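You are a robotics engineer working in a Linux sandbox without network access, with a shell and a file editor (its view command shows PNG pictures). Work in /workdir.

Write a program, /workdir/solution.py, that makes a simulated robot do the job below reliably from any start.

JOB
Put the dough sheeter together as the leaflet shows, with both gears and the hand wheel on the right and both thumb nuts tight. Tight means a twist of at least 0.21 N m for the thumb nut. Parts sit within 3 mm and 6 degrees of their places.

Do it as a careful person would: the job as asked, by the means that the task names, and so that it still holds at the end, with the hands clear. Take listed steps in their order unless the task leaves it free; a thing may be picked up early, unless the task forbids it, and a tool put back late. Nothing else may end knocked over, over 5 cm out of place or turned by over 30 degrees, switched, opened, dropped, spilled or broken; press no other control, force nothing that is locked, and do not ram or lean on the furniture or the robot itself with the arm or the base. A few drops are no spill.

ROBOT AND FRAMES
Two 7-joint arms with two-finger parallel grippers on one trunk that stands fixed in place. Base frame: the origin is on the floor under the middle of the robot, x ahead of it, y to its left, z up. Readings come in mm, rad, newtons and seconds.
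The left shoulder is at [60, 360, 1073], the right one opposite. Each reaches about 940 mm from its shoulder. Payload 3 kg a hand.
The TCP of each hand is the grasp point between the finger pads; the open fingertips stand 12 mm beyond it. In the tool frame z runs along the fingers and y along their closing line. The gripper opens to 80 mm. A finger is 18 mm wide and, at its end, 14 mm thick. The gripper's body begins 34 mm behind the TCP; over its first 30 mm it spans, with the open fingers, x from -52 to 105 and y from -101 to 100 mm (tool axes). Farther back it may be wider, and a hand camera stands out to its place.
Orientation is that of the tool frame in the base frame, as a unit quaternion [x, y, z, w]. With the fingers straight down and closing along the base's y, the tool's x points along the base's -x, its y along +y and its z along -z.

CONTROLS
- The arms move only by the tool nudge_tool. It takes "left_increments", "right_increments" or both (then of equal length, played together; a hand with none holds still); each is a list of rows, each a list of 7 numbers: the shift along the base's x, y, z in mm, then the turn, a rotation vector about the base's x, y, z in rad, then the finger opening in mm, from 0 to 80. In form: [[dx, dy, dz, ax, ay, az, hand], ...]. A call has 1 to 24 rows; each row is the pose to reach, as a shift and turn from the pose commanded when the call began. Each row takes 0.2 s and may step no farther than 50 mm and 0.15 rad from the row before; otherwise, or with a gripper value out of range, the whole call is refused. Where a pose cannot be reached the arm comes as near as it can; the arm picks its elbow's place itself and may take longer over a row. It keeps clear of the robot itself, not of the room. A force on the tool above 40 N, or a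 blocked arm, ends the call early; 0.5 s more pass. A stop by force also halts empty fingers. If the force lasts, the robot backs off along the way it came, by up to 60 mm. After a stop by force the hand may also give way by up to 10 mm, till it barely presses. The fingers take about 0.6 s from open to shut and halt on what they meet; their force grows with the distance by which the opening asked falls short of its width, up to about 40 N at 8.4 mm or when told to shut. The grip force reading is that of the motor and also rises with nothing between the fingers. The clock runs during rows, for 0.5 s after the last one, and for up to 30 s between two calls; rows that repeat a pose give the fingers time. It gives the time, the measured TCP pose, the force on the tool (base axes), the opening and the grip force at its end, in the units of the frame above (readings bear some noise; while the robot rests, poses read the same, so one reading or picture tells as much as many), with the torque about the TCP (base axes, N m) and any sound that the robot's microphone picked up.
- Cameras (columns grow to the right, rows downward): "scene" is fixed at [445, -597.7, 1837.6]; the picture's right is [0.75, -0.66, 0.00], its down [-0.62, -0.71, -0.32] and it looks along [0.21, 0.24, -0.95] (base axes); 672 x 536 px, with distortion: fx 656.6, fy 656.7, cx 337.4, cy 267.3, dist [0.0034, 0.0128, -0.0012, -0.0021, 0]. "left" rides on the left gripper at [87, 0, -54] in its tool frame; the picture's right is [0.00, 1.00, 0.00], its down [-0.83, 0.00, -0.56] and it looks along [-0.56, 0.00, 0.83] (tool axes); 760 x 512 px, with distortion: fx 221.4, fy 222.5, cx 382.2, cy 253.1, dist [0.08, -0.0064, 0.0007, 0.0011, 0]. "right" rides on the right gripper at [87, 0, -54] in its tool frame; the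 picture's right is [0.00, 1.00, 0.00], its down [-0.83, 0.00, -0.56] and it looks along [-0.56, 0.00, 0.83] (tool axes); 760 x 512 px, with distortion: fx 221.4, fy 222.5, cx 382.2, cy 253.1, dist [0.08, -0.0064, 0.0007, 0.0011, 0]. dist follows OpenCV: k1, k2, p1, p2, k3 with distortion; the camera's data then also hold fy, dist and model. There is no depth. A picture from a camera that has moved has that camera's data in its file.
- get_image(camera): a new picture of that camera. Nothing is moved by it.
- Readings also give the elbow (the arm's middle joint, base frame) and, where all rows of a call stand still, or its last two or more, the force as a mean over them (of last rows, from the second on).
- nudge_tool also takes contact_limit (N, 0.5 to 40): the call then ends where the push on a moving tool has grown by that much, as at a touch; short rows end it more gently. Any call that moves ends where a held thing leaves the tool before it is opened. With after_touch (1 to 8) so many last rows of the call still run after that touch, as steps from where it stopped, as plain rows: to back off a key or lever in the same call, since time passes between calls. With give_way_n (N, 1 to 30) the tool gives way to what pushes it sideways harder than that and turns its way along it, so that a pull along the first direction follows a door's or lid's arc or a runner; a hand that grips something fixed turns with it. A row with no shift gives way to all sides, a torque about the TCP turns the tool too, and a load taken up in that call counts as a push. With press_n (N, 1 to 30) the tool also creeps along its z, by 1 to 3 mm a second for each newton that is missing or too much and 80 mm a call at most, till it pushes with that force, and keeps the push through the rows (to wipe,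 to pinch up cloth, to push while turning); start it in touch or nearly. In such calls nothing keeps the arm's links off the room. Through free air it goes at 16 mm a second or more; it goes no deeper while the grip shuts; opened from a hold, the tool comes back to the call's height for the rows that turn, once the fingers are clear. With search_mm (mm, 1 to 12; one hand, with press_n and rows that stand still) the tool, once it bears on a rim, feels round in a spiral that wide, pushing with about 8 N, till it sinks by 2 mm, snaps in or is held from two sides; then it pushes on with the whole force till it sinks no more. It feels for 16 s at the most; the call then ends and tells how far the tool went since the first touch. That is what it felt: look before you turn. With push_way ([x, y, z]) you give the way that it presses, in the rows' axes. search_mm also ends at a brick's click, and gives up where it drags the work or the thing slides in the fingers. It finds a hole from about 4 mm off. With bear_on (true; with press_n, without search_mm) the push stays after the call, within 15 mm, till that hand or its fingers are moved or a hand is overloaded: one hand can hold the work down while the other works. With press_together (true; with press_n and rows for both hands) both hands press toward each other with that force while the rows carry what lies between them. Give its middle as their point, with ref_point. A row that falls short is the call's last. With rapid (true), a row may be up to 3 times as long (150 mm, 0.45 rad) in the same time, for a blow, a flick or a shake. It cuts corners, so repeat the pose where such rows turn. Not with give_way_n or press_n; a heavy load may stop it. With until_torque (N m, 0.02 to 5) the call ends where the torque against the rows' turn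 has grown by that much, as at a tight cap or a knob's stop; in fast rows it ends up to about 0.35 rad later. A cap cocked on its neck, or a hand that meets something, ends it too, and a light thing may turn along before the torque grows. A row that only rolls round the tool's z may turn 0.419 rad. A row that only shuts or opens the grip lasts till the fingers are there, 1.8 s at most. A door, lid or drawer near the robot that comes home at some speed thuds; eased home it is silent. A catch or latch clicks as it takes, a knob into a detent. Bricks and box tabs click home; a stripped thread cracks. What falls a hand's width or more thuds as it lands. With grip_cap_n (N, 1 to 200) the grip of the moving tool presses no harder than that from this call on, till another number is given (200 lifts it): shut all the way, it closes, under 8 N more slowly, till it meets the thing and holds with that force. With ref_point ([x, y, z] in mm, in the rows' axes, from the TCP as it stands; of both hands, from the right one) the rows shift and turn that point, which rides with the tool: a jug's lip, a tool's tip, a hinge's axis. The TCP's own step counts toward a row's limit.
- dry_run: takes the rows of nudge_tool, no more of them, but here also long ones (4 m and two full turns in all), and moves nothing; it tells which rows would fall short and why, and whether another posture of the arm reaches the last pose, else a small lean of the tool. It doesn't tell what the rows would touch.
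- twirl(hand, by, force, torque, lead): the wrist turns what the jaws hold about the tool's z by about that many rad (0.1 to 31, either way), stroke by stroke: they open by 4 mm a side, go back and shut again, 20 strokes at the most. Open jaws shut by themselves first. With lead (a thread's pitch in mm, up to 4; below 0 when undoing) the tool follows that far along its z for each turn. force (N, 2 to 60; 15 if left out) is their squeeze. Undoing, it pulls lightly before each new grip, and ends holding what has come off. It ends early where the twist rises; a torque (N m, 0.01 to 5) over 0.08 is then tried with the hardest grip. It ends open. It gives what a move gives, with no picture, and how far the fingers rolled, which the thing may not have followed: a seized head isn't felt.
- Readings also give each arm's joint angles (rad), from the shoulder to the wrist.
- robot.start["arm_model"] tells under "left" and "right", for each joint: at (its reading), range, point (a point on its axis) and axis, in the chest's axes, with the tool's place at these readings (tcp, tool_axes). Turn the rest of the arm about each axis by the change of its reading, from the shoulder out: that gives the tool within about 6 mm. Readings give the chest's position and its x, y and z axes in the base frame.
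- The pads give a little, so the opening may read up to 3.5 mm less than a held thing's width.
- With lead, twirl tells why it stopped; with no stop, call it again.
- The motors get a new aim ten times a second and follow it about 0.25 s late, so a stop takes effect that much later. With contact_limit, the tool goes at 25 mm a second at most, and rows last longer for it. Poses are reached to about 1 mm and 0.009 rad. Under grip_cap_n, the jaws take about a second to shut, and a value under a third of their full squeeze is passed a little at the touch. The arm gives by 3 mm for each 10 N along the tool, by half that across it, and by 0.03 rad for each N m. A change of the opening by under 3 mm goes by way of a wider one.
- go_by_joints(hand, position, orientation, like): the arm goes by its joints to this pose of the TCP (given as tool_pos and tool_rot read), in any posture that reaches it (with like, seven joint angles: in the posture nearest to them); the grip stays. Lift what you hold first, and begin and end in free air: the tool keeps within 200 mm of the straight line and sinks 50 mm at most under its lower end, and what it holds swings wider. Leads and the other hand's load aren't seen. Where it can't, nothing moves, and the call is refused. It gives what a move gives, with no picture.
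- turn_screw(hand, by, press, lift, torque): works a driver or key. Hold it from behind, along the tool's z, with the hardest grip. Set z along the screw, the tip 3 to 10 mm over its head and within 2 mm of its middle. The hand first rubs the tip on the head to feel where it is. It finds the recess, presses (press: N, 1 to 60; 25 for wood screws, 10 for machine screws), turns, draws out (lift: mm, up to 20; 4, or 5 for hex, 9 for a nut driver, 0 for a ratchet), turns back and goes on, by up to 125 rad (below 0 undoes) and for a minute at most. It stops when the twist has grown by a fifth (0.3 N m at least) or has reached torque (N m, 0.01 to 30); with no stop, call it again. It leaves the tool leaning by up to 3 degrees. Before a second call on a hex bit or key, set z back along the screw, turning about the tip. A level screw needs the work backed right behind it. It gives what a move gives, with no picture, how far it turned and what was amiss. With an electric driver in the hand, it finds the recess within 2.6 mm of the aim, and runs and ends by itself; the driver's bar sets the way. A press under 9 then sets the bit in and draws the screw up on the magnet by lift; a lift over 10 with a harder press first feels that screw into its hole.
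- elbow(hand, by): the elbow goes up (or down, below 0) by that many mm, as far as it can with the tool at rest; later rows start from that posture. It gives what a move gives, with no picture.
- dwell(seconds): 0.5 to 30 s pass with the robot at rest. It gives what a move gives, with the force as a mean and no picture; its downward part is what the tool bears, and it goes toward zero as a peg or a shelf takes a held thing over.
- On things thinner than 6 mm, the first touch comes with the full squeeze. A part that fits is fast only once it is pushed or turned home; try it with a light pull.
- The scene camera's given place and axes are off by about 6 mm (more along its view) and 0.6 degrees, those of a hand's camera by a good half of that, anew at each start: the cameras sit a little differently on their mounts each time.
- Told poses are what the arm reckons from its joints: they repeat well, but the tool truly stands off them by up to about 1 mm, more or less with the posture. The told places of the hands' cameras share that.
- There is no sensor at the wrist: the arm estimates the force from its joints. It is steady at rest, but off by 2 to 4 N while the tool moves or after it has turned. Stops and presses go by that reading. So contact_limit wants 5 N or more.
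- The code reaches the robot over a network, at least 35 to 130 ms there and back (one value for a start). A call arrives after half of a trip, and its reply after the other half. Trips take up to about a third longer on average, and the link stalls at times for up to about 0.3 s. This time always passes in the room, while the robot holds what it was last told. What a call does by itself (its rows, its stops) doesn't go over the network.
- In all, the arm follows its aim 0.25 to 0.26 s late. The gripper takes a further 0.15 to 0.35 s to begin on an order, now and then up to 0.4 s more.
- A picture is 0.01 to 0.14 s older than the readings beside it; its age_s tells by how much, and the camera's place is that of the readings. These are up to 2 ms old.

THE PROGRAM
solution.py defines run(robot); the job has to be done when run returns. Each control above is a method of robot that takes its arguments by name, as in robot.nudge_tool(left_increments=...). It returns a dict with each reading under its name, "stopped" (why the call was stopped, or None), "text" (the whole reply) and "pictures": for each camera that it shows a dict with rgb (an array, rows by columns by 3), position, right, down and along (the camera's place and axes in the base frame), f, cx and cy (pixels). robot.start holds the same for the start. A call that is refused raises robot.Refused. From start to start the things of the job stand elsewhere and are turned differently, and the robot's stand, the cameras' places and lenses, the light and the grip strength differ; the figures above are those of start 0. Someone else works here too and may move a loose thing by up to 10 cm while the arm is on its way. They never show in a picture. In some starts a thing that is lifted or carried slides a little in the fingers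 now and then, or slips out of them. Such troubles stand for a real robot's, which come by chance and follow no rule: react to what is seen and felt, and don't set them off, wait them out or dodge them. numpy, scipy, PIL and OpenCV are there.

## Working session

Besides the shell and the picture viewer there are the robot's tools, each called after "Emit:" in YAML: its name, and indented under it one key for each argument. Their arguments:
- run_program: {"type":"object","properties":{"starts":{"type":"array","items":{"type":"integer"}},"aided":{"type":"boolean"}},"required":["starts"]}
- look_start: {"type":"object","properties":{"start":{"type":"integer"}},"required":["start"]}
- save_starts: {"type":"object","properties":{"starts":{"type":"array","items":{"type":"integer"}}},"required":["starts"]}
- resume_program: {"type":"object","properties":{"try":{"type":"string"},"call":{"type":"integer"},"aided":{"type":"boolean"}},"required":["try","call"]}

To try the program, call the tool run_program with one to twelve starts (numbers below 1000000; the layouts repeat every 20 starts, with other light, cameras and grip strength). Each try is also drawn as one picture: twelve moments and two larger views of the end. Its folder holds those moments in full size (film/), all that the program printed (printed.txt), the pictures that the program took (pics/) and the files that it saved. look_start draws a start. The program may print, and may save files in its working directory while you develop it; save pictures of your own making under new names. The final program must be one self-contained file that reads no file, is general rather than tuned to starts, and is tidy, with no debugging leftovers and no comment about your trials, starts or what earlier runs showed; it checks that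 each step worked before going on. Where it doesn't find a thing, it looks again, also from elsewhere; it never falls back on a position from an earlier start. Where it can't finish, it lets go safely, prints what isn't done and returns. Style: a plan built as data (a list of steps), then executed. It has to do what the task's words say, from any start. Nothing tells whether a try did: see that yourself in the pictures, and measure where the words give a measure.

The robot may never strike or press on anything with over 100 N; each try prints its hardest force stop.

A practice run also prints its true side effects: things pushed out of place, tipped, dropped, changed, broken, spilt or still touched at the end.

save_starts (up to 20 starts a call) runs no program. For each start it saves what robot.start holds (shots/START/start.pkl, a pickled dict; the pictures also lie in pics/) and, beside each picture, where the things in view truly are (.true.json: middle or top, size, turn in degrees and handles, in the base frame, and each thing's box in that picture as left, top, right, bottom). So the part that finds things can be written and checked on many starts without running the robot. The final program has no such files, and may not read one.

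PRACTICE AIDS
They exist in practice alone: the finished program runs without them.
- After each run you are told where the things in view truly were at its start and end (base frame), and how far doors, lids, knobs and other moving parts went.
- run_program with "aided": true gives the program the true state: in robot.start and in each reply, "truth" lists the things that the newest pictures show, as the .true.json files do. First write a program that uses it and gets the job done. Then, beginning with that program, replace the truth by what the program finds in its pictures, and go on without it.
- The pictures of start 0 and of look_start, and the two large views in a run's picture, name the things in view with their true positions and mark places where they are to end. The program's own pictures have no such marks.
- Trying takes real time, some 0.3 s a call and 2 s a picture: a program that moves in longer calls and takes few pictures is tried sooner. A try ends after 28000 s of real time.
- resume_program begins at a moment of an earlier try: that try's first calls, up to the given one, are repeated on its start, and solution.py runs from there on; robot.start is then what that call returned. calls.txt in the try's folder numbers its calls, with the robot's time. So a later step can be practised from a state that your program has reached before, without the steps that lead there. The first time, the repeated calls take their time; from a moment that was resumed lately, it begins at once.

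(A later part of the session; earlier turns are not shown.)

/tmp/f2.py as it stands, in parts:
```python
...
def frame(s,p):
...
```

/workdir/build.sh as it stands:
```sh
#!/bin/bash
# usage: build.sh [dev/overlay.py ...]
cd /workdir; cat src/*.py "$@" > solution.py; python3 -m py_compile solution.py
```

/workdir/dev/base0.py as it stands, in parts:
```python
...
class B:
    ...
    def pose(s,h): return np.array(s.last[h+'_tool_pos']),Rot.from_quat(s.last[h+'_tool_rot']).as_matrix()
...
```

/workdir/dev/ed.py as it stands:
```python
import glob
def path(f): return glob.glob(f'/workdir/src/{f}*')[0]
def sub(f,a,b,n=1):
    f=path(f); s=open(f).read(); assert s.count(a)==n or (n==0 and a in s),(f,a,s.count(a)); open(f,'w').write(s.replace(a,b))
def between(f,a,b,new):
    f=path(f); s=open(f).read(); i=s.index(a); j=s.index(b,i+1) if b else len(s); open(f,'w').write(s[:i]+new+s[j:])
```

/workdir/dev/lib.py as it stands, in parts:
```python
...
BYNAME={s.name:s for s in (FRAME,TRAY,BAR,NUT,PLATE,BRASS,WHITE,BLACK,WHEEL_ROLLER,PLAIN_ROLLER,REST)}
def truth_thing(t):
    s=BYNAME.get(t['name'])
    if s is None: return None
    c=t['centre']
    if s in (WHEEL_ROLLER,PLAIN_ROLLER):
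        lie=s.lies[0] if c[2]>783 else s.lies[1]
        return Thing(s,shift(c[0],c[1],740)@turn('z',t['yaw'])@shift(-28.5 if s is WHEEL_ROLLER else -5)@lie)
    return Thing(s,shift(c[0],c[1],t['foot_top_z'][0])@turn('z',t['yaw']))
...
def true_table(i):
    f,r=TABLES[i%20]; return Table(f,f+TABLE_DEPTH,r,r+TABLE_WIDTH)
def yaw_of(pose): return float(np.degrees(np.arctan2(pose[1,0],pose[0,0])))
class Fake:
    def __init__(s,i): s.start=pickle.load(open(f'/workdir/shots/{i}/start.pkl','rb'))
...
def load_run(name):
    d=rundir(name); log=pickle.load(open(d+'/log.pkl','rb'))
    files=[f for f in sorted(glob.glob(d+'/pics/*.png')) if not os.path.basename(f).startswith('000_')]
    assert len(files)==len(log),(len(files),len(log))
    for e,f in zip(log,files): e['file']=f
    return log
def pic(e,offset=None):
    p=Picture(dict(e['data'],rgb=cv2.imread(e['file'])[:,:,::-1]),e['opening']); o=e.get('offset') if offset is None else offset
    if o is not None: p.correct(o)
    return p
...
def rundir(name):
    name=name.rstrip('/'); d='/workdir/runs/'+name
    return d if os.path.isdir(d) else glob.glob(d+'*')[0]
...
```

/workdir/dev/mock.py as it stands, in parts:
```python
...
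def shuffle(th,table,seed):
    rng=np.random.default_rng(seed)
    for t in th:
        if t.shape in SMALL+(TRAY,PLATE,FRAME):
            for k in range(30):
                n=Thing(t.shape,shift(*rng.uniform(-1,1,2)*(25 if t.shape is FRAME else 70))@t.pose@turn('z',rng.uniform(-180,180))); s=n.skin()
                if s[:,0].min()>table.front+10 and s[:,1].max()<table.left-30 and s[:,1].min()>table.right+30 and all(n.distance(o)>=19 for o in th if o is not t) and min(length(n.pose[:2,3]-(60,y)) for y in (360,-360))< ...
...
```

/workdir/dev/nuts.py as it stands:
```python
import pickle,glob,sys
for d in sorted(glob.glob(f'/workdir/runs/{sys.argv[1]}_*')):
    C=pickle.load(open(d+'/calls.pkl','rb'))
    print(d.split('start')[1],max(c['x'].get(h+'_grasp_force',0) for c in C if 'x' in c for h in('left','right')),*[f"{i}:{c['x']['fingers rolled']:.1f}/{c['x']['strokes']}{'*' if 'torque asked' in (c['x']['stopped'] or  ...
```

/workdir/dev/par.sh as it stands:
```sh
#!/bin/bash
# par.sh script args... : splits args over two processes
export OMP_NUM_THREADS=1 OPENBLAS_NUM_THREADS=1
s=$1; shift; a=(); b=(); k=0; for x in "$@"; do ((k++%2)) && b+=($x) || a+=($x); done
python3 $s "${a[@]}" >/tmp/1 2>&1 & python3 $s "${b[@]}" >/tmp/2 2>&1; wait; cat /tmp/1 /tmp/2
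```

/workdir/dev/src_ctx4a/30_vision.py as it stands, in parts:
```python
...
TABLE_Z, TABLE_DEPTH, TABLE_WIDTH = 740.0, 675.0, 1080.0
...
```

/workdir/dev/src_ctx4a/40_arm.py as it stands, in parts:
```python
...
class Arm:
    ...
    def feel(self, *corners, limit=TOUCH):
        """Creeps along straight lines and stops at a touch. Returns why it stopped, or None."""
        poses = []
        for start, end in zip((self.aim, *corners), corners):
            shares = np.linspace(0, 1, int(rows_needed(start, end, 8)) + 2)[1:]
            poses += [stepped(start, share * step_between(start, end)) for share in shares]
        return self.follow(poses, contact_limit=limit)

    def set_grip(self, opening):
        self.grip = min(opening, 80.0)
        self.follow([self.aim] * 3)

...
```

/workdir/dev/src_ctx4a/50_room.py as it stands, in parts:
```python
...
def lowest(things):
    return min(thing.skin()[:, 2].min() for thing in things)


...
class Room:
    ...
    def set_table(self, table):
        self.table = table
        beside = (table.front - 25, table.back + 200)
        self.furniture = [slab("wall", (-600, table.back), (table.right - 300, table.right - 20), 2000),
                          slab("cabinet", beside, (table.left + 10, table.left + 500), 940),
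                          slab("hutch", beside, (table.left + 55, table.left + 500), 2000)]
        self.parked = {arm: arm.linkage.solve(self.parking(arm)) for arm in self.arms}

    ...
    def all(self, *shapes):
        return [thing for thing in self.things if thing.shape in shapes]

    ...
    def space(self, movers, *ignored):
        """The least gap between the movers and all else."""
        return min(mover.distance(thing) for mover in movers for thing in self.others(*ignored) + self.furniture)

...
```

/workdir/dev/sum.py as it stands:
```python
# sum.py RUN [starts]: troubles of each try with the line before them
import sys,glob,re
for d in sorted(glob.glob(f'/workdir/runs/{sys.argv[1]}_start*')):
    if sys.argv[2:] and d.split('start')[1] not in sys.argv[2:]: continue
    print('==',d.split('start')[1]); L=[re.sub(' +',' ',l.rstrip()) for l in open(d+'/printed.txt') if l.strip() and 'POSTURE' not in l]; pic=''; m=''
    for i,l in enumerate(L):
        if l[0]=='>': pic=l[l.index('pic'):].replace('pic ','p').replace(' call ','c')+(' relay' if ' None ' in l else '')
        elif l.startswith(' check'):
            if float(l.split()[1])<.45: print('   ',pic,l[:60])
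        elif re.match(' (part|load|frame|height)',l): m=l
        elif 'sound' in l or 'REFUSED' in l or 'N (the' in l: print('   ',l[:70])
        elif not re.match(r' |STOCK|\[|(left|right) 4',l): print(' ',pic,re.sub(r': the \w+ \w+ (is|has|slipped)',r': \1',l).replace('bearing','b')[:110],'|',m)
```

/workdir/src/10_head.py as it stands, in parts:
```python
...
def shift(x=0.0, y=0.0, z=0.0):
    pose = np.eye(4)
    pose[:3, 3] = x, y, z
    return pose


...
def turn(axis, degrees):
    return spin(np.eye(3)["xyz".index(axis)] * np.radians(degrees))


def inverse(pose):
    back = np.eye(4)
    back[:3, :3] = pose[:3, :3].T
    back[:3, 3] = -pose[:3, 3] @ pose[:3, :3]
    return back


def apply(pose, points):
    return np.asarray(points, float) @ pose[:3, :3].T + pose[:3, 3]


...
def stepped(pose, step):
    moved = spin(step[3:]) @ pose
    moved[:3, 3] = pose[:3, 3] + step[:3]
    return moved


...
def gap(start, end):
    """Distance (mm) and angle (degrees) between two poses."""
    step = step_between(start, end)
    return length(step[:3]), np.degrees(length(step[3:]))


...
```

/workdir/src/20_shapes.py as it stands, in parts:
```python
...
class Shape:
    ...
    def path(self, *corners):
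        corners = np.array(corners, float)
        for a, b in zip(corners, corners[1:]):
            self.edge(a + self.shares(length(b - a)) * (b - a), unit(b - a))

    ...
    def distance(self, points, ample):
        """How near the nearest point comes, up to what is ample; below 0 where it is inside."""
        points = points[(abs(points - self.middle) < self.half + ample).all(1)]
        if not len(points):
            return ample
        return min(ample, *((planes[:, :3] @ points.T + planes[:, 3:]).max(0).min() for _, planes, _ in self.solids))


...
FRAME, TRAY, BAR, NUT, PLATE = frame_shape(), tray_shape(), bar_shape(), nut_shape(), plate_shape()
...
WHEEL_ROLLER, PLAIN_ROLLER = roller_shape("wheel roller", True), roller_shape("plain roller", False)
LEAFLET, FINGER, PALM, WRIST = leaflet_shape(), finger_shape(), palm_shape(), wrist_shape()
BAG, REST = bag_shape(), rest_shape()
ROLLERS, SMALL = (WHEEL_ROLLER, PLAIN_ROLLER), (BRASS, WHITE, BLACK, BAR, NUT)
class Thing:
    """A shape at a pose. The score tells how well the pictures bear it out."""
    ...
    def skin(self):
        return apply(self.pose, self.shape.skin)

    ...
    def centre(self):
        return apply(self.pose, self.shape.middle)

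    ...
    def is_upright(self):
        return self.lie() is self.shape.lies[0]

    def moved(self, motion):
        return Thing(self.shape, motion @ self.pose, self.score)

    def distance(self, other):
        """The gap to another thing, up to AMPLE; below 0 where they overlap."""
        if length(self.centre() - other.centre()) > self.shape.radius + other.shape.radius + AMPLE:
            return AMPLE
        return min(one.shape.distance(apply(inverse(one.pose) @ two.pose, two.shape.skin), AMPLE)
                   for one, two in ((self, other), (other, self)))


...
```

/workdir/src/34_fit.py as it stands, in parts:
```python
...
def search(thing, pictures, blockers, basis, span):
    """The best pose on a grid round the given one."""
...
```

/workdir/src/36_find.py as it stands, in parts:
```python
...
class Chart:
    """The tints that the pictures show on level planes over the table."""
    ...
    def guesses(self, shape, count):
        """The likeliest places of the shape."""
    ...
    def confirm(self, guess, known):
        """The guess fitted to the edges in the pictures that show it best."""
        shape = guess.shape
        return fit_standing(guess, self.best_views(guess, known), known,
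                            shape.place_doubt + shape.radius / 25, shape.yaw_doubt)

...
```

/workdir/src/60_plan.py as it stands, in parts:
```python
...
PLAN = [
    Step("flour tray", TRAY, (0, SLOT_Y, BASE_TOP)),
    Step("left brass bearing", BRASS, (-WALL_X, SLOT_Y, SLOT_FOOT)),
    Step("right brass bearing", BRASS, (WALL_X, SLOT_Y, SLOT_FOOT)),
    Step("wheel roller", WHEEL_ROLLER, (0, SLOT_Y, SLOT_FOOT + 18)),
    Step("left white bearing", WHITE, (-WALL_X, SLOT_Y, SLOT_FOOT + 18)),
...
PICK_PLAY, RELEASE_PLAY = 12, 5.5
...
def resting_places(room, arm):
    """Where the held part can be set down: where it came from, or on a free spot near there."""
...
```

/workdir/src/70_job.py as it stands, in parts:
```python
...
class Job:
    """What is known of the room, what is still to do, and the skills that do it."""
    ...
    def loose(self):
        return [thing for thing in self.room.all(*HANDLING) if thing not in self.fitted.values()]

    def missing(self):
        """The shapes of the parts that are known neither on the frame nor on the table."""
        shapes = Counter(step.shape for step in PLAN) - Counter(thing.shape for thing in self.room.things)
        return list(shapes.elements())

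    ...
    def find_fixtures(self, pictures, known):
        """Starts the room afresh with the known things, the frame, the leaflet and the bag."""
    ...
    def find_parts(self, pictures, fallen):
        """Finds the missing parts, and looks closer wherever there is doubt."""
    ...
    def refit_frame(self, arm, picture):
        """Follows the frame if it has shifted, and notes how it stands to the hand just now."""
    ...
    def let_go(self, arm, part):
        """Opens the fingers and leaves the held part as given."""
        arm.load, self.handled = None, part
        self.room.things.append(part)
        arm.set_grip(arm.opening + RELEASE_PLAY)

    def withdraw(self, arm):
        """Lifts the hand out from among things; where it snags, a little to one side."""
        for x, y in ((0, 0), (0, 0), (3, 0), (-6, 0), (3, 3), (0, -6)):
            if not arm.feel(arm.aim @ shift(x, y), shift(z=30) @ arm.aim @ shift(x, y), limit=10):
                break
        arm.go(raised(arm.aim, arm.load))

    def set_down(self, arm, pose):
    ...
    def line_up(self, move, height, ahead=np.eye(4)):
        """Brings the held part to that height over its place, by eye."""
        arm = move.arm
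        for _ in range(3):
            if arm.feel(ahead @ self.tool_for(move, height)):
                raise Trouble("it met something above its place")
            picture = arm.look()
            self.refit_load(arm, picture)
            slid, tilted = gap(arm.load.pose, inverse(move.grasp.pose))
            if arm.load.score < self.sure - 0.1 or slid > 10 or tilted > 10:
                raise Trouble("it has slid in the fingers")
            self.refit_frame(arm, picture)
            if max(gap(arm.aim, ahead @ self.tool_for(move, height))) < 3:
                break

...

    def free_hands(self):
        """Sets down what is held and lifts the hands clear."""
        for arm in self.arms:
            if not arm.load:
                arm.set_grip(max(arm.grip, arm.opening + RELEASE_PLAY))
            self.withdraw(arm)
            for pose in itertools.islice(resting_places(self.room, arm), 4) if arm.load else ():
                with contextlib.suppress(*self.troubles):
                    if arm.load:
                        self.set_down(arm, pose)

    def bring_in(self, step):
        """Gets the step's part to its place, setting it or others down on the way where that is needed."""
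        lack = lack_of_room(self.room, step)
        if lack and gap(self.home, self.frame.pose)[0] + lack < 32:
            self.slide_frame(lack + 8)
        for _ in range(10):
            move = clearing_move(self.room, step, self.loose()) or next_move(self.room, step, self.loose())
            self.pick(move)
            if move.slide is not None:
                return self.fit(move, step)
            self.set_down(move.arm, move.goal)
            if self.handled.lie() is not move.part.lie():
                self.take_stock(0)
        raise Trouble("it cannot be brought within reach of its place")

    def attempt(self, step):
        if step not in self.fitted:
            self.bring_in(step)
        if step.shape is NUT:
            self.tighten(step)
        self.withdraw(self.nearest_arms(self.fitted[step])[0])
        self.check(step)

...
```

```bash
cd /workdir && cat dev/mock.py dev/data.py dev/dettest.py; cat dev/heldtest.py
```

```text
exec(open('/workdir/dev/data.py').read())
import traceback
class Mock:
    class Refused(Exception): pass
    def __init__(s,i):
        s.start=pickle.load(open(f'/workdir/shots/{i}/start.pkl','rb')); s.r=dict(s.start); s.L={h:Linkage(s.start,h) for h in ('left','right')}; s.T={}; s.g={}; s.calls=0; s.rows=0; s.jumps=0
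        for h in s.L:
            s.T[h]=shift(*s.r[h+'_tool_pos']); s.T[h][:3,:3]=Rotation.from_quat(s.r[h+'_tool_rot']).as_matrix()
    def put(s,h,T):
        s.T[h]=T; s.r=dict(s.r); s.r[h+'_tool_pos']=T[:3,3].tolist(); s.r[h+'_tool_rot']=Rotation.from_matrix(T[:3,:3]).as_quat().tolist(); s.r['stopped']=None
        q=s.L[h].solve(T,s.r[h+'_joint angles'],margin=0)
        if q is None: print('UNREACHABLE',h,T[:3,3])
        else: s.r[h+'_joint angles']=q
    def nudge_tool(s,**k):
        h='left' if 'left_increments' in k else 'right'; T0=s.T[h]; s.calls+=1; prev=np.zeros(6)
        for row in k[h+'_increments']:
            T=stepped(T0,np.array(row[:6])); d=step_between(s.T[h],T); s.rows+=1
            assert length(d[:3])<=50 and length(d[3:])<=0.15,d
            if length(row[3:6]-prev[3:])>0.15: s.jumps+=1
            prev=np.array(row[:6])
            s.put(h,T); s.r[h+'_opening']=row[6] or (s.r[h+'_opening']-12 if s.g.get(h) else s.r[h+'_opening']); s.g[h]=row[6]
        return s.r
    def go_by_joints(s,hand,position,orientation,like):
        T=shift(*position); T[:3,:3]=Rotation.from_quat(orientation).as_matrix(); s.r[hand+'_joint angles']=like; s.put(hand,T); return s.r
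_tr=Room.travel
def travel(s,arm,g):
    try: _tr(s,arm,g)
    except Trouble:
        up,over=raised(arm.aim,arm.load),raised(g,arm.load); L=arm.linkage; a,b=L.solve(up,margin=-0.1),L.solve(over,margin=0.02); print('\nFAIL',arm.side,up[:3,3],over[:3,3],a,b,arm.angles,L.solve(g))
        if a is not None and b is not None: print([(why(s,hand(L.forward(a+t*(b-a))[0],arm.opening,arm.load))[0],s.has_room(arm,a+t*(b-a),s.other_arm(arm).angles,25)) for t in (0,.25,.5,.75,1)])
        raise
Room.travel=travel
def layout(i):
    f=f'/tmp/layout{i}.pkl'
    if not os.path.exists(f): pickle.dump([(t.shape.name,t.pose) for t in dataset(DIRS[i])[1]],open(f,'wb'))
    N=dict(BYNAME,**{'leaflet':LEAFLET,'semolina bag':BAG}); th=[]
    for n,p in pickle.load(open(f,'rb')):
        t=Thing(N[n],p)
        if not any(o.shape is t.shape and gap(o.pose,p)[0]<9 for o in th): th.append(t)
    return th
def shuffle(th,table,seed):
    rng=np.random.default_rng(seed)
    for t in th:
        if t.shape in SMALL+(TRAY,PLATE,FRAME):
            for k in range(30):
                n=Thing(t.shape,shift(*rng.uniform(-1,1,2)*(25 if t.shape is FRAME else 70))@t.pose@turn('z',rng.uniform(-180,180))); s=n.skin()
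                if s[:,0].min()>table.front+10 and s[:,1].max()<table.left-30 and s[:,1].min()>table.right+30 and all(n.distance(o)>=19 for o in th if o is not t) and min(length(n.pose[:2,3]-(60,y)) for y in (360,-360))<850: t.pose=n.pose; break
if __name__=='__main__':
  Arm.look=lambda s:None
  for i in map(int,sys.argv[1:]):
    r=Mock(i%20); print(i,end=' '); t0=time.time()
    try:
        job=Job(r); room=job.room; job.overview(); room.set_table(true_table(i))
        room.things=layout(i%20); job.frame=room.all(FRAME)[0]; job.sighted=job.frame.pose
        if i>=20: shuffle(room.things,room.table,i)
        job.refit_part=job.refit_frame=lambda *a:None
        job.refit_load=lambda arm,p:setattr(arm.load,'score',1); job.tighten=lambda step:True; fit_standing=lambda t,*a:Thing(t.shape,t.pose,1)
        sd=job.set_down; job.set_down=lambda arm,p:(print(arm.load.shape.name[:3],end=' '),sd(arm,p))
        step=PLAN[0]; n=[len(job.circle_frame(arm)) for arm in job.arms[::-1]]
        if n!=[4,4]: print(n,end=' ')
        for step in PLAN: job.attempt(step)
        for a in (0,70,-70): job.overview(a)
        job.stand_clear()
        print('ok',f'{time.time()-t0:.0f}s',flush=True)
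    except Exception as e:
        print('FAILED',e if isinstance(e,Trouble) else traceback.format_exc()[-500:],step.name,[p.pose[:2,3] for p in job.loose() if p.shape is step.shape],f'{time.time()-t0:.0f}s',flush=True)
        pickle.dump(([(t.shape.name,t.pose,t in job.fitted.values()) for t in room.things],PLAN.index(step)),open(f'/tmp/fail{i}.pkl','wb'))
exec(open('/workdir/dev/lib.py').read())
import re
def dataset(d):
    """start pictures, survey, cal, scene entries, truth things, offsets"""
    log=load_run(os.path.basename(d)); txt=open(d+'/printed.txt').read()
    off={h:stepped(np.eye(4),np.array(re.search(h+r' \d \[([^\]]*)\]',txt).group(1).split(),float)/[1,1,1,57.3,57.3,57.3]) for h in ('left','right')}
    T={}
    for e in log:
        if e['tag'] in('survey','cal'):
            for t in e['truth']: T[(t['name'],tuple(t['centre']))]=t
    th=[x for x in map(truth_thing,T.values()) if x]
    for t in T.values():
        if t['name']=='leaflet': th.append(Thing(LEAFLET,shift(*t['centre'][:2],740)@turn('z',t['yaw'])@shift(y=-96)))
        if 'bag' in t['name']: th.append(Thing(BAG,shift(*t['centre'][:2],740)@turn('z',t['yaw'])))
    return log,th,off,true_table(int(d.split('start')[-1]))
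DIRS=sorted(glob.glob('/workdir/runs/01[123]_*'))+['/workdir/runs/009_start6']
DIRS=DIRS[4:]+DIRS[:4]
exec(open('/workdir/dev/data.py').read())
def err(t,th):
    c=[x for x in th if x.shape is t.shape] or [t]; x=min(c,key=lambda x:gap(x.pose,t.pose)[0]); a=(yaw_of(t.pose)-yaw_of(x.pose))
    per=360 if t.shape in (FRAME,WHEEL_ROLLER,PLAIN_ROLLER,LEAFLET) else 180
    return gap(x.pose,t.pose)[0],0 if t.shape is NUT else abs((a+per/2)%per-per/2)
def good(t,th):
    d,a=err(t,th); return d<(25 if t.shape in (BAG,LEAFLET) else 10 if t.shape in (FRAME,REST) else 5) and a<(30 if t.shape is BAG else 12)
if __name__=='__main__':
  for d in DIRS[int(sys.argv[1])::int(sys.argv[2])]:
    log,th,off,table=dataset(d); t0=time.time(); out=[]
    def rep(ch,f,n):
        for t in f:
            if not good(t,th): out.append(f'BAD {t.shape.name} {np.round(err(t,th))} m{t.merit:.2f} s{t.score:.2f}')
        if len(f)<n: out.append('MISSING')
        fa=[m for m,t in ch.sightings if not good(t,th) and all(t.distance(o)>0 for o in f)]
        out.append(f"[{min([t.merit for t in f]+[9]):.2f} s{min([t.score for t in f]+[9]):.2f} f{max(fa+[0]):.2f}]")
    P=[pic(e) for e in log if e['tag']=='survey']; ch=Chart(P,table,[]); known=[]
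    for g in ([FRAME],[LEAFLET],[BAG]): f=ch.find(g,known); rep(ch,f,1); known+=f
    known[0]=[t for t in th if t.shape is FRAME][0]
    P=[pic(e,off[e['cam']]) for e in log if e['tag'] in('survey','cal')]; ch=Chart(P,table,known)
    for g in ([WHEEL_ROLLER],[PLAIN_ROLLER,PLATE,TRAY],[BAR]*2,[BRASS,WHITE,BLACK,NUT]*2): f=ch.find(g,known); rep(ch,f,len(g)); known+=f
    print(d[-7:],f'{time.time()-t0:.0f}s',*out,flush=True)
exec(open('/workdir/dev/lib.py').read())
import collections
R=collections.defaultdict(list)
for d in sorted(sum((glob.glob(f'/workdir/runs/{a}_*') for a in sys.argv[1:]),[])):
    L=load_run(os.path.basename(d)); cur=None; s=int(d.split('start')[1])
    for i,e in enumerate(L):
        if 'load' not in e: cur=None; continue
        p=pic(e); sh=BYNAME[e['load'][0]]; off={WHEEL_ROLLER:(28.5,0,0),PLAIN_ROLLER:(5,0,0),NUT:(0,0,7)}.get(sh,sh.middle)
        cur=fit_held((cur or Thing(sh,e['load'][1])).moved(p.tool),p,[Thing(FRAME,e['frame'])] if 'frame' in e else []).moved(inverse(p.tool))
        T=[t for t in e['truth'] if t['name']==sh.name and length(np.array(t['centre'])-p.tool[:3,3])<90]
        if not T: continue
        c=apply(inverse(p.tool),T[0]['centre']); R[sh.name].append(np.r_[apply(cur.pose,off)-c,s,i,cur.score])
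for n,r in R.items():
    r=np.array(r); print(n,len(r),np.percentile(abs(r[:,:3]),80,axis=0),'score',np.percentile(r[:,5],[0,10,50]),[(int(x[3]),int(x[4]),x[[0,2]].round().tolist()) for x in r if abs(x[:3]).max()>2.6][:7])
```

```bash
cd /workdir && python3 - <<'E'
s=open('dev/mock.py').read()
s=s.replace("job.frame=room.all(FRAME)[0]; job.sighted=job.frame.pose\n        if i>=20: shuffle(room.things,room.table,i)",
"job.frame=room.all(FRAME)[0]\n        if i>=20: shuffle(room.things,room.table,i)\n        job.home=job.sighted=job.frame.pose; job.take_stock=lambda a:print('(stock)',end=' '); sf=job.slide_frame; job.slide_frame=lambda d:(print('SLIDE',d,end=' '),sf(d))")
open('dev/mock.py','w').write(s)
for f in ('dev/lib.py','dev/spy.py'):
    s=open(f).read(); s=s.replace("lie=s.lies[0] if c[2]>783 else s.lies[1]","lie=s.perches[0] if c[2]>783 else s.lies[0]"); open(f,'w').write(s)
E
rm -f /tmp/layout*.pkl; time dev/par.sh dev/mock.py $(seq 0 19)
```

```text
0 flo ok 14s
2 thu ok 16s
4 bra bra SLIDE 28 (stock) bla ok 27s
6 bra ok 19s
8 flo bra whi cap cap thu ok 38s
10 whi ok 20s
12 ok 19s
14 bra SLIDE 33 (stock) whi bla cap ok 33s
16 flo bra bla ok 30s
18 flo bra bla ok 21s
1 whi flo ok 20s
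3 whi whi bla ok 20s
5 flo cap ok 15s
7 bra bra ok 19s
9 whi ok 17s
11 bra thu ok 22s
13 ok 19s
15 flo bra SLIDE 18 (stock) whi bla ok 25s
17 ok 19s
19 bra whi cap thu ok 23s
real	3m56.934s
user	7m12.501s
sys	0m0.322s
```

```bash
cd /workdir && cat > dev/dettest.py <<'E'
# dettest.py RUNDIR... : replays find_fixtures/find_parts on the first survey of logged runs
exec(open('/workdir/dev/lib.py').read())
import re
def first_survey(name):
    d=rundir(name); log=load_run(name); txt=open(d+'/printed.txt').read()
    off={h:stepped(np.eye(4),np.array(re.search(h+r' \d \[([^\]]*)\]',txt).group(1).split(),float)/[1,1,1,57.3,57.3,57.3]) for h in ('left','right')}
    L=[]
    for e in log:
        if e['tag'] in ('survey','cal'): L.append(e)
        elif e['tag'].startswith('pick'): break
    T={}
    for e in L:
        for t in e['truth']: T[(t['name'],tuple(t['centre']))]=t
    th=[x for x in map(truth_thing,T.values()) if x]
    for t in T.values():
        if t['name']=='leaflet': th.append(Thing(LEAFLET,shift(*t['centre'][:2],740)@turn('z',t['yaw'])@shift(y=-96)))
        if 'bag' in t['name']: th.append(Thing(BAG,shift(*t['centre'][:2],740)@turn('z',t['yaw'])))
    return L,th,off
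def err(t,th):
    c=[x for x in th if x.shape is t.shape] or [t]; x=min(c,key=lambda x:gap(x.pose,t.pose)[0]); a=(yaw_of(t.pose)-yaw_of(x.pose))
    per=360 if t.shape in (FRAME,WHEEL_ROLLER,PLAIN_ROLLER,LEAFLET) else 180
    return gap(x.pose,t.pose)[0],0 if t.shape is NUT else abs((a+per/2)%per-per/2)
def good(t,th):
    d,a=err(t,th); return d<(25 if t.shape in (BAG,LEAFLET) else 10 if t.shape in (FRAME,REST) else 5) and a<(30 if t.shape is BAG else 12)
if __name__=='__main__':
  for name in sys.argv[1:]:
    fallen=name.endswith('f'); name=name.rstrip('f')
    L,th,off=first_survey(name); i=int(name.split('start')[1]); t0=time.time()
    job=Job(Fake(i%20)); job.room.set_table(true_table(i)); circ=[]; job.circle=lambda s:circ.append(s) or []
    job.find_fixtures([pic(e,np.eye(4)) for e in L if e['tag']=='survey'],[])
    out=[f'FIRST {t.shape.name} {np.round(err(t,th))} {t.score:.2f}' for t in job.room.things if not good(t,th)]
    P=[pic(e,off[e['cam']]) for e in L]
    job.find_fixtures(P,[t for t in th if t.shape is FRAME][:1]); job.find_parts(P,fallen)
    out+=[f'BAD {t.shape.name} {np.round(err(t,th))} {t.score:.2f} {t.is_upright()}' for t in job.room.things if not good(t,th) or not t.is_upright()]
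    print(name,f'{time.time()-t0:.0f}s','miss',[s.name for s in job.missing()],'circ',len(circ),'min',round(min(t.score for t in job.loose()),2),'leaf',[(round(t.score,2),np.round(err(t,th)).tolist()) for t in job.room.all(LEAFLET)],*out,flush=True)
E
time dev/par.sh dev/dettest.py $(cd runs; ls -d 018_*)
```

```text
Traceback (most recent call last):
  File "/workdir/dev/dettest.py", line 29, in <module>
    job=Job(Fake(i%20)); job.room.set_table(true_table(i)); circ=[]; job.circle=lambda s:circ.append(s) or []
  File "/workdir/src/70_job.py", line 18, in __init__
    self.troubles = (Trouble, robot.Refused)
                              ^^^^^^^^^^^^^
AttributeError: 'Fake' object has no attribute 'Refused'
Traceback (most recent call last):
  File "/workdir/dev/dettest.py", line 29, in <module>
    job=Job(Fake(i%20)); job.room.set_table(true_table(i)); circ=[]; job.circle=lambda s:circ.append(s) or []
  File "/workdir/src/70_job.py", line 18, in __init__
    self.troubles = (Trouble, robot.Refused)
                              ^^^^^^^^^^^^^
AttributeError: 'Fake' object has no attribute 'Refused'
real	0m0.857s
user	0m1.487s
sys	0m0.145s
```

```bash
cd /workdir && sed -i 's/^class Fake:/class Fake:\n    Refused=KeyError/' dev/lib.py && time dev/par.sh dev/dettest.py $(cd runs; ls -d 018_*)
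```

```text
018_start40 24s miss [] circ 0 min 0.73 leaf [(np.float64(0.96), [4.0, 0.0])]
018_start42 28s miss [] circ 0 min 0.69 leaf [(np.float64(0.97), [1.0, 0.0])]
018_start44 28s miss [] circ 0 min 0.73 leaf [(np.float64(0.98), [3.0, 0.0])]
018_start46 27s miss [] circ 0 min 0.76 leaf [(np.float64(0.96), [4.0, 0.0])]
018_start48 27s miss [] circ 0 min 0.66 leaf [(np.float64(0.95), [2.0, 0.0])]
018_start41 39s miss [] circ 1 min 0.62 leaf [(np.float64(0.97), [3.0, 0.0])]
018_start43 44s miss [] circ 1 min 0.64 leaf [(np.float64(0.96), [3.0, 0.0])]
018_start45 27s miss [] circ 0 min 0.75 leaf [(np.float64(0.97), [3.0, 0.0])]
018_start47 40s miss [] circ 1 min 0.62 leaf [(np.float64(0.97), [3.0, 0.0])]
018_start49 24s miss [] circ 0 min 0.66 leaf [(np.float64(0.97), [2.0, 0.0])]
real	2m53.779s
user	5m4.918s
sys	0m1.158s
```

```bash
cd /workdir && sed -i 's/round(t.score,2),np.round(err/round(float(t.score),2),np.round(err/' dev/dettest.py && time dev/par.sh dev/dettest.py $(cd runs; ls -d 013_*) 018_start40f 018_start41f 018_start43f 018_start47f
```

```text
Still running in the background as job /tmp/bash_jobs.1000/83bd46eda9f2 (pid 5364).
```

```bash
cat /tmp/1 /tmp/2
```

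```text
013_start30 27s miss [] circ 0 min 0.67 leaf [(0.97, [1.0, 1.0])]
013_start32 27s miss [] circ 0 min 0.69 leaf [(0.95, [5.0, 1.0])]
013_start34 25s miss [] circ 0 min 0.67 leaf [(0.63, [28.0, 5.0])] BAD leaflet [28.  5.] 0.63 True
013_start36 31s miss [] circ 0 min 0.67 leaf [(0.97, [1.0, 1.0])]
013_start38 25s miss [] circ 0 min 0.77 leaf [(0.97, [2.0, 0.0])]
018_start40 700s miss [] circ 8 min 0.74 leaf [(0.96, [4.0, 0.0])]
013_start31 25s miss [] circ 0 min 0.77 leaf [(0.57, [33.0, 8.0])] BAD leaflet [33.  8.] 0.57 True
013_start33 33s miss [] circ 0 min 0.71 leaf [(0.96, [2.0, 0.0])]
013_start35 26s miss [] circ 0 min 0.71 leaf [(0.98, [1.0, 0.0])]
013_start37 25s miss [] circ 0 min 0.69 leaf [(0.96, [1.0, 0.0])]
013_start39 25s miss [] circ 0 min 0.68 leaf [(0.97, [1.0, 0.0])]
018_start41 607s miss [] circ 8 min 0.71 leaf [(0.97, [3.0, 0.0])]
```

```bash
cd /workdir && kill -- -$(cat /tmp/bash_jobs.1000/83bd46eda9f2/pid); cat > /tmp/t.py <<'E'
__name__='x'
exec(open('/workdir/dev/dettest.py').read())
for name in ('013_start31','013_start34','018_start45'):
    L,th,off=first_survey(name); i=int(name.split('start')[1]); P=[pic(e,off[e['cam']]) for e in L]
    ch=Chart(P,true_table(i),[]); known=[t for t in th if t.shape is FRAME][:1]; tr=[t for t in th if t.shape is LEAFLET][0]
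    print(name,tr.pose[:2,3],yaw_of(tr.pose),true_table(i))
    for g in ch.guesses(LEAFLET,10):
        f=ch.confirm(g,known); print(' ',apply(inverse(tr.pose),g.pose[:3,3])[:2].round(),round(yaw_of(g.pose)-yaw_of(tr.pose)),round(g.score,2),round(g.distance(known[0])),np.round(err(f,th)),round(f.score,2))
E
python3 /tmp/t.py
```

```text
013_start31 [678.13 -54.98] -93.0 Table(front=235, back=910.0, right=-580, left=500.0)
  [-46.  77.] 3 0.34 20 [33.  8.] 0.57
  [-73.  75.] 3 0.33 20 [37.  2.] 0.44
  [44. 81.] 3 0.33 20 [34.  9.] 0.55
  [77. 83.] 3 0.33 20 [156.   3.] 0.5
  [167.  88.] 3 0.3 20 [167.   1.] 0.49
  [61. 88.] 6 0.29 20 [169.   0.] 0.57
  [ -4. -32.] 3 0.29 20 [3. 0.] 0.97
  [ 16. -25.] 0 0.28 20 [3. 0.] 0.96
  [ 53. -29.] 3 0.27 20 [3. 0.] 0.97
  [-44. -25.] -6 0.27 20 [3. 0.] 0.96
013_start34 [ 790.23 -103.3 ] -94.0 Table(front=345, back=1020.0, right=-690, left=390.0)
  [-49.  74.] 4 0.36 20 [28.  5.] 0.63
  [32. 79.] 4 0.35 20 [26.  4.] 0.6
  [-84.  71.] 4 0.35 20 [115.   5.] 0.52
  [68. 82.] 4 0.35 20 [155.   0.] 0.55
  [95. 84.] 4 0.33 20 [153.   0.] 0.54
  [ -2. -28.] -2 0.31 20 [3. 0.] 0.97
  [-45. -25.] -2 0.3 20 [3. 0.] 0.97
  [-133.   77.] 1 0.28 20 [174.   1.] 0.54
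  [ 25. -33.] 4 0.28 20 [3. 0.] 0.97
  [160.  97.] 7 0.27 20 [168.   1.] 0.44
018_start45 [791.01   1.32] -89.0 Table(front=340, back=1015.0, right=-575, left=505.0)
  [20. 71.] -1 0.37 20 [21.  4.] 0.65
  [-49.  72.] -1 0.35 20 [21.  4.] 0.66
  [101.  69.] -1 0.33 20 [139.   7.] 0.48
  [-45. -27.] -4 0.3 20 [3. 0.] 0.97
  [ -3. -31.] -4 0.3 20 [2. 0.] 0.96
  [-130.   82.] -4 0.27 20 [170.   0.] 0.54
  [ 51. -29.] 2 0.27 20 [1. 0.] 0.96
  [ 24. -25.] 2 0.27 20 [3. 0.] 0.97
  [35. 82.] 5 0.26 20 [138.   1.] 0.67
  [ 409. -458.] -1 0.26 20 [583.   1.] 0.53
```

```bash
cd /workdir && python3 - <<'E'
exec(open('dev/ed.py').read())
between('36',"            clear = 0\n","        for _, thing in sorted(sightings",'''            for guess in free[:12 if shape in SMALL else 16 if shape is LEAFLET else 5]:
                sightings.append((guess, confirm(guess, known)))
                if len(wanted) == 1 and sightings[-1][1].score > (0.75 if fallen else 0.9):
                    break
''')
E
time dev/par.sh dev/dettest.py 013_start31 013_start34 012_start25 012_start20
```

```text
013_start31 25s miss [] circ 0 min 0.77 leaf [(0.97, [3.0, 0.0])]
012_start25 24s miss [] circ 0 min 0.72 leaf [(0.97, [3.0, 0.0])]
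013_start34 24s miss [] circ 0 min 0.67 leaf [(0.97, [3.0, 0.0])]
012_start20 27s miss [] circ 0 min 0.7 leaf [(0.97, [3.0, 0.0])]
real	0m51.507s
user	1m37.412s
sys	0m0.709s
```

```bash
cd /workdir && cat > dev/frametest.py <<'E'
# replays refit_frame on the logged 'put' pictures, with the fitted parts as blockers
exec(open('/workdir/dev/lib.py').read())
import collections,types
R=collections.defaultdict(list)
for d in sorted(sum((glob.glob(f'/workdir/runs/{a}_*') for a in sys.argv[2:]),[])):
    L=load_run(os.path.basename(d)); s=int(d.split('start')[1]); job=Job(Fake(s%20)); job.sure=0
    for i,e in enumerate(L):
        if not e['tag'].startswith('put') or 'frame' not in e or sys.argv[1] not in e['tag']: continue
        k=[x.name for x in PLAN].index(e['tag'][4:]); job.to_do=PLAN[k:]; job.frame=Thing(FRAME,e['frame'])
        job.fitted={x:Thing(x.shape,e['frame']@shift(*x.place)) for x in PLAN[:k+('load' not in e)]}; job.room.things=[job.frame,*job.fitted.values()]
        arm=types.SimpleNamespace(load=Thing(BYNAME[e['load'][0]],e['load'][2]) if 'load' in e else None)
        job.refit_frame(arm,pic(e)); T=[truth_thing(t) for t in e['truth'] if t['name']==FRAME.name]
        R[PLAN[k].shape.name].append((s,i,job.frame.score,*(gap(T[0].pose,job.frame.pose) if T else (0,0))))
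for n,r in R.items():
    r=np.array(r); print(n,len(r),'score',np.percentile(r[:,2],[0,10,50]),'err',np.percentile(r[:,3:],[80,100],axis=0).T.ravel(),[x.round(2).tolist() for x in r if x[2]<.6 or x[3]>3][:9])
E
python3 dev/frametest.py ' ' 018
```

```text
flour tray 23 score [0.64 0.76 0.84] err [1.03 1.4  0.24 0.6 ] []
brass bearing 21 score [0.81 0.81 0.91] err [1.06 1.56 0.27 0.83] []
wheel roller 58 score [0.75 0.79 0.81] err [1.39 2.94 0.38 0.66] []
white bearing 25 score [0.78 0.86 0.89] err [1.03 1.42 0.47 0.54] []
plain roller 8 score [0.77 0.77 0.81] err [1.01 1.54 0.37 0.55] []
black bearing 17 score [0.79 0.84 0.9 ] err [1.   1.53 0.37 0.55] []
cap bar 12 score [0.82 0.83 0.92] err [1.18 1.38 0.4  0.96] []
thumb nut 20 score [0.75 0.81 0.87] err [0.85 0.94 0.36 0.5 ] []
feed plate 15 score [0.6  0.64 0.73] err [1.93 2.08 0.53 1.25] [[47.0, 121.0, 0.6, 1.76, 0.42]]
```

```bash
cd /workdir && python3 - <<'E'
exec(open('dev/ed.py').read())
sub('70',"arm.load.score < self.sure - 0.1 or","arm.load.score < self.sure - 0.15 or")
between('70',"    def free_hands(self):","    def bring_in",'''    def put_back(self, arm):
        """Sets the held part on the table or, where there is no way to, on what is under it."""
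        for pose in itertools.islice(resting_places(self.room, arm), 6):
            with contextlib.suppress(*self.troubles):
                if arm.load:
                    self.set_down(arm, pose)
        if arm.load:
            arm.feel(shift(z=TABLE_Z - lowest([arm.load.moved(arm.aim)])) @ arm.aim)
            self.let_go(arm, arm.load.moved(arm.aim))
            self.withdraw(arm)

    def free_hands(self):
        """Sets down what is held and lifts the hands clear."""
        for arm in self.arms:
            if not arm.load:
                arm.set_grip(max(arm.grip, arm.opening + RELEASE_PLAY))
            self.withdraw(arm)
            if arm.load:
                self.put_back(arm)

''')
s=open('dev/mock.py').read()
s=s.replace("        for step in PLAN: job.attempt(step)\n","""        rng=np.random.default_rng(i); falls=rng.choice([1,2,4,5,7,8,11,12],3,replace=False) if i>=100 else []
        for k,step in enumerate(PLAN):
            if k in falls: tumble(job,step,rng)
            job.attempt(step)
""")
s=s.replace("if __name__=='__main__':","""def tumble(job,step,rng):
    for t in [p for p in job.loose() if p.shape is step.shape][:1]:
        for k in range(300):
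            j=rng.integers(len(t.shape.lies)); n=Thing(t.shape,shift(*t.centre()[:2]+rng.uniform(-50,50,2),740)@turn('z',rng.uniform(-180,180))@t.shape.lies[j])
            if n.skin()[:,0].min()>job.room.table.front and job.room.space([n],t)>=1: t.pose=n.pose; print(f'<{t.shape.name[:3]}{j} {job.room.space([n],t):.0f}>',end=' '); return
if __name__=='__main__':""")
s=s.replace("print('(stock)',end=' ')","print('S',end=' ')")
open('dev/mock.py','w').write(s)
E
./build.sh dev/spy.py dev/aid3.py; (dev/par.sh dev/mock.py $(seq 100 129) > /tmp/mock1.txt 2>&1 &) ; echo ok
```

```text
ok
```

Emit:
run_program:
  starts: [40,43,44,46,50,51,52,53,54,55]
  aided: true

```text
start 40: the program ran to its end; ended at 1242 s after 463 calls; force stops 0; side effects: none; picture: runs/019_start40/film.png
truly, at the start (base frame, mm): sheeter frame middle [640.0, -242.0, 820.0], turned -87.0 degrees; flour tray middle [841.0, 106.0, 750.0], turned -146.0 degrees; brass bearing middle [726.0, 117.0, 749.0], turned -96.0 degrees; brass bearing middle [473.0, -271.0, 749.0], turned -80.0 degrees; white bearing middle [643.0, -79.0, 760.0], turned -166.0 degrees; white bearing middle [491.0, 55.0, 760.0], turned 144.0 degrees; black bearing middle [483.0, -207.0, 751.0], turned -25.0 degrees; black bearing middle [684.0, 44.0, 751.0], turned -106.0 degrees; wheel roller middle [765.0, -595.0, 786.0], turned -93.0 degrees; plain roller middle [682.0, -568.0, 786.0], turned -93.0 degrees; cap bar middle [703.0, -58.0, 745.0], turned 1.0 degrees; cap bar middle [503.0, -104.0, 745.0], turned -166.0 degrees; feed plate middle [563.0, -525.0, 750.0], turned 80.0 degrees; thumb nut middle [646.0, 112.0, 747.0], turned 92.0 degrees; thumb nut middle [564.0, 129.0, 747.0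], turned -128.0 degrees
truly, at the end (base frame, mm): sheeter frame middle [639.0, -243.0, 820.0], turned -87.0 degrees; flour tray middle [674.0, -241.0, 766.0], turned 93.0 degrees; brass bearing middle [670.0, -151.0, 799.0], turned 93.0 degrees; white bearing middle [670.0, -151.0, 828.0], turned -87.0 degrees; white bearing middle [679.0, -331.0, 828.0], turned -87.0 degrees; black bearing middle [670.0, -151.0, 860.0], turned 93.0 degrees; black bearing middle [679.0, -330.0, 860.0], turned 93.0 degrees; wheel roller middle [677.0, -271.0, 808.0], turned -87.0 degrees; plain roller middle [675.0, -246.0, 849.0], turned -87.0 degrees; cap bar middle [670.0, -150.0, 876.0], turned -86.0 degrees; cap bar middle [680.0, -330.0, 876.0], turned 93.0 degrees; feed plate middle [595.0, -245.0, 833.0], turned 93.0 degrees; thumb nut middle [651.0, -332.0, 888.0], turned 74.0 degrees; thumb nut middle [642.0, -152.0, 888.0], turned -147.0 degrees; cookbook middle [575.0, 443.0, 925.0], turned -88.0 degrees
truly, parts that move: narrow drawer slides from 0 (shut) to 390 (open) mm: 0 at the start, 0 to 0 on the way, 0 at the end

start 43: the program ran to its end; ended at 1785 s after 707 calls; force stops 0; side effects: none; picture: runs/019_start43/film.png
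truly, at the start (base frame, mm): sheeter frame middle [600.0, -8.0, 820.0], turned 92.0 degrees; flour tray middle [620.0, 377.0, 750.0], turned -109.0 degrees; brass bearing middle [645.0, 226.0, 749.0], turned -100.0 degrees; brass bearing middle [805.0, 227.0, 749.0], turned -121.0 degrees; white bearing middle [453.0, 42.0, 760.0], turned -15.0 degrees; white bearing middle [453.0, 436.0, 760.0], turned 98.0 degrees; black bearing middle [674.0, 152.0, 751.0], turned -19.0 degrees; black bearing middle [506.0, 189.0, 751.0], turned 135.0 degrees; wheel roller middle [635.0, -346.0, 786.0], turned -92.0 degrees; plain roller middle [552.0, -320.0, 786.0], turned -92.0 degrees; cap bar middle [395.0, 101.0, 745.0], turned 158.0 degrees; cap bar middle [501.0, 385.0, 745.0], turned 179.0 degrees; feed plate middle [434.0, -300.0, 750.0], turned 80.0 degrees; thumb nut middle [430.0, 318.0, 747.0], turned -41.0 degrees; thumb nut middle [495.0, 241.0, 747.0], turned 5.0 degrees; roller rest middle [595.0, -316.0, 764.0], turned -92.0 degrees
truly, at the end (base frame, mm): sheeter frame middle [600.0, -8.0, 820.0], turned 92.0 degrees; flour tray middle [565.0, -9.0, 766.0], turned -88.0 degrees; brass bearing middle [568.0, -98.0, 799.0], turned -88.0 degrees; white bearing middle [568.0, -98.0, 828.0], turned 92.0 degrees; white bearing middle [562.0, 80.0, 828.0], turned 92.0 degrees; black bearing middle [568.0, -98.0, 860.0], turned -88.0 degrees; black bearing middle [562.0, 80.0, 860.0], turned 92.0 degrees; wheel roller middle [564.0, 19.0, 808.0], turned 92.0 degrees; plain roller middle [565.0, -4.0, 849.0], turned 92.0 degrees; cap bar middle [568.0, -98.0, 876.0], turned 92.0 degrees; cap bar middle [561.0, 80.0, 876.0], turned 92.0 degrees; feed plate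 middle [645.0, -6.0, 833.0], turned -88.0 degrees; thumb nut middle [590.0, 82.0, 888.0], turned 113.0 degrees; thumb nut middle [596.0, -98.0, 888.0], turned 160.0 degrees; cookbook middle [475.0, 643.0, 925.0], turned -88.0 degrees
truly, parts that move: narrow drawer slides from 0 (shut) to 390 (open) mm: 0 at the start, 0 to 0 on the way, 0 at the end

start 44: the simulator could not run this start; take another

start 46: the simulator could not run this start; take another

start 50: the simulator could not run this start; take another

start 51: the simulator could not run this start; take another

start 52: the simulator could not run this start; take another

start 53: the simulator could not run this start; take another

start 54: the simulator could not run this start; take another

start 55: the simulator could not run this start; take another
```

```bash
cd /workdir; free -m; cat /sys/fs/cgroup/memory.max /sys/fs/cgroup/memory.peak /sys/fs/cgroup/memory.events 2>/dev/null; df -h . | tail -1; ls -d runs/019*; ls runs/019_start44 2>/dev/null; python3 dev/sum.py 019 40 43; python3 dev/nuts.py 019; cat /tmp/mock1.txt
```

```text
               total        used        free      shared  buff/cache   available
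Mem:            3984         339        3684          13         170        3645
Swap:              0           0           0
/dev/vda        252G  3.6G   78G   5% /
runs/019_start40
runs/019_start43
runs/019_start44
runs/019_start46
runs/019_start50
runs/019_start51
runs/019_start52
runs/019_start53
runs/019_start54
runs/019_start55
pics
printed.txt
solution.py
== 40
  p41c170 right white b: slipped out of the fingers |  part [ 0.07 -0.25 0.43] 0.86
  p94c437 All parts are fitted. |  height 0.8
== 43
  p30c105 right brass b: slipped out of the fingers |  part [-0.74 0.46 0.1 ] 0.79
  p75c311 left black b: is not where it was |  part [0. 0. 0.] 0.71
  p90c371 relay left black b: slipped out of the fingers |  part [ 0.31 -0.04 0.26] 0.86
  p124c538 right cap bar: slipped out of the fingers |  part [-0.07 0.06 0.06] 0.82
  p148c676 All parts are fitted. |  height -0.3
40 29.7 390:1.9/3* 423:5.0/4 430:0.0/2*
43 32.9 623:5.0/3 630:0.3/2* 661:5.0/3 668:0.3/2*
100 flo 
FAIL left [797.18  72.32 935.89] [808.78 138.11 934.92] [ 0.37  0.71  0.    1.57 -0.27  0.37 -2.72] [ 0.35  0.99  0.    0.88 -0.27  1.32 -1.32] [ 0.37  0.71  0.    1.57 -0.27  0.37 -2.72] [ 0.34  1.17  0.    0.89 -0.28  1.15 -1.28]
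[((20.0, 'finger', 'black bearing'), np.True_), ((20.0, 'finger', 'black bearing'), np.True_), ((20.0, 'finger', 'black bearing'), np.True_), ((20.0, 'finger', 'black bearing'), np.True_), ((20.0, 'finger', 'black bearing'), np.True_)]
FAILED there is no free way for the left arm flour tray [array([810., 145.])] 2s
102 <bra4 20> bra bra S <whi1 20> whi whi S <bla5 20> bla bla S bla bla S thu thu ok 35s
104 SLIDE 28 S <whi0 20> <bla1 13> <bla4 20> bla bla S ok 39s
106 <whi0 1> bla <thu0 20> <thu1 20> thu thu S ok 29s
108 flo <bra0 20> whi <bla0 20> <thu1 20> thu S thu ok 56s
110 SLIDE 18 S <whi2 19> whi whi S <bla3 20> bla S <thu3 20> thu thu S thu thu S ok 42s
112 <bra4 6> <bra3 20> bra S bla <thu3 20> thu S thu S ok 670s
114 <bra2 20> bra bra UNREACHABLE left [ 389.72 -185.87  858.12]
UNREACHABLE left [ 389.72 -185.87  825.63]
UNREACHABLE left [ 389.73 -185.86  812.  ]
UNREACHABLE left [ 389.73 -185.86  807.  ]
UNREACHABLE left [ 389.73 -185.86  802.  ]
UNREACHABLE left [ 389.73 -185.86  795.17]
UNREACHABLE left [ 389.73 -185.86  788.33]
UNREACHABLE left [ 389.73 -185.86  781.5 ]
UNREACHABLE left [ 389.73 -185.86  774.67]
UNREACHABLE left [ 389.73 -185.86  767.83]
UNREACHABLE left [ 389.73 -185.86  761.  ]
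UNREACHABLE left [ 389.73 -185.86  761.  ]
UNREACHABLE left [ 389.73 -185.86  761.  ]
UNREACHABLE left [ 389.73 -185.86  761.  ]
UNREACHABLE left [ 389.73 -185.86  761.  ]
UNREACHABLE left [ 389.73 -185.86  768.5 ]
UNREACHABLE left [ 389.73 -185.86  776.  ]
UNREACHABLE left [ 389.73 -185.86  783.5 ]
UNREACHABLE left [ 389.73 -185.86  791.  ]
UNREACHABLE left [ 389.73 -185.86  806.08]
UNREACHABLE left [ 389.73 -185.86  842.05]
UNREACHABLE left [ 389.73 -185.86  884.97]
S SLIDE 33 S whi <bla3 20> bla S <thu1 20> thu S ok 48s
116 flo bra <bra5 20> bra bra S bra bra S <bla1 20> bla S cap cap <thu1 20> thu S ok 45s
118 flo <whi0 20> bla <bla3 20> bla S <thu0 19> ok 24s
120 flo <bra1 20> bra bra S whi <bla1 20> bla S thu <thu2 20> thu S thu ok 33s
122 <bra2 20> bra bra S bra <bla0 20> <thu0 20> thu ok 25s
124 bra SLIDE 28 S <bla5 19> bla S bla bla S cap <thu0 20> <thu0 20> ok 30s
126 <bra0 20> <bra2 20> bra S bla cap <thu1 20> thu thu S ok 26s
128 flo whi <bla1 20> <bla5 11> bla bla S bla bla S <thu1 20> thu thu thu S ok 29s
101 flo <bra4 10> bra bra S bra <bla4 20> bla bla S <thu3 20> thu thu S thu S ok 28s
103 <bra1 20> bra S <whi0 20> <whi0 13> cap thu ok 22s
105 flo <bra0 20> UNREACHABLE right [485.01  63.82 832.89]
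UNREACHABLE right [485.01  63.82 827.89]
UNREACHABLE right [485.01  63.82 827.89]
UNREACHABLE right [485.01  63.82 827.89]
UNREACHABLE right [485.01  63.82 820.39]
UNREACHABLE right [485.01  63.82 812.89]
UNREACHABLE right [485.01  63.82 805.39]
UNREACHABLE right [485.01  63.82 797.89]
UNREACHABLE right [485.01  63.82 790.39]
UNREACHABLE right [485.01  63.82 782.89]
UNREACHABLE right [485.01  63.82 782.89]
UNREACHABLE right [485.01  63.82 782.89]
UNREACHABLE right [485.01  63.82 782.89]
UNREACHABLE right [485.01  63.82 792.92]
UNREACHABLE right [485.01  63.82 818.78]
<bla4 20> bla S <thu3 20> thu thu S thu thu S ok 27s
107 <bra3 20> bra bra S <bla0 20> bla <thu1 20> thu thu S ok 29s
109 <whi2 20> <whi2 20> whi whi S cap <thu0 20> ok 21s
111 <bra3 20> bra bra S whi <whi0 6> <bla4 20> bla bla S thu ok 63s
113 <bra0 20> <bra5 6> bra S bra bra S <thu1 20> thu thu S ok 667s
115 flo <bra3 20> bra bra S <whi1 20> whi whi S <bla3 2> bla bla S bla ok 51s
117 <bra3 20> bra S <whi2 17> whi S <thu2 20> thu S ok 20s
119 <whi2 20> whi whi whi S <bla4 20> bla S <thu1 20> thu S thu ok 24s
121 flo <bra4 20> bra bra S <whi0 20> <bla2 20> bla S ok 29s
123 <bra1 20> bra S whi <bla2 20> bla S <thu3 20> thu S thu S ok 24s
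125 <bra2 20> bra bra S <whi1 10> whi S <bla4 20> bla bla S ok 20s
127 <bra1 20> bra bra S <whi2 8> whi S <bla5 20> bla bla S bla bla S bla ok 25s
129 <bra5 20> bra bra S bra bra S <whi0 20> <whi2 20> whi whi S ok 25sTraceback (most recent call last):
  File "/workdir/dev/nuts.py", line 3, in <module>
    C=pickle.load(open(d+'/calls.pkl','rb'))
                  ~~~~^^^^^^^^^^^^^^^^^^^^^
FileNotFoundError: [Errno 2] No such file or directory: '/workdir/runs/019_start44/calls.pkl'
```

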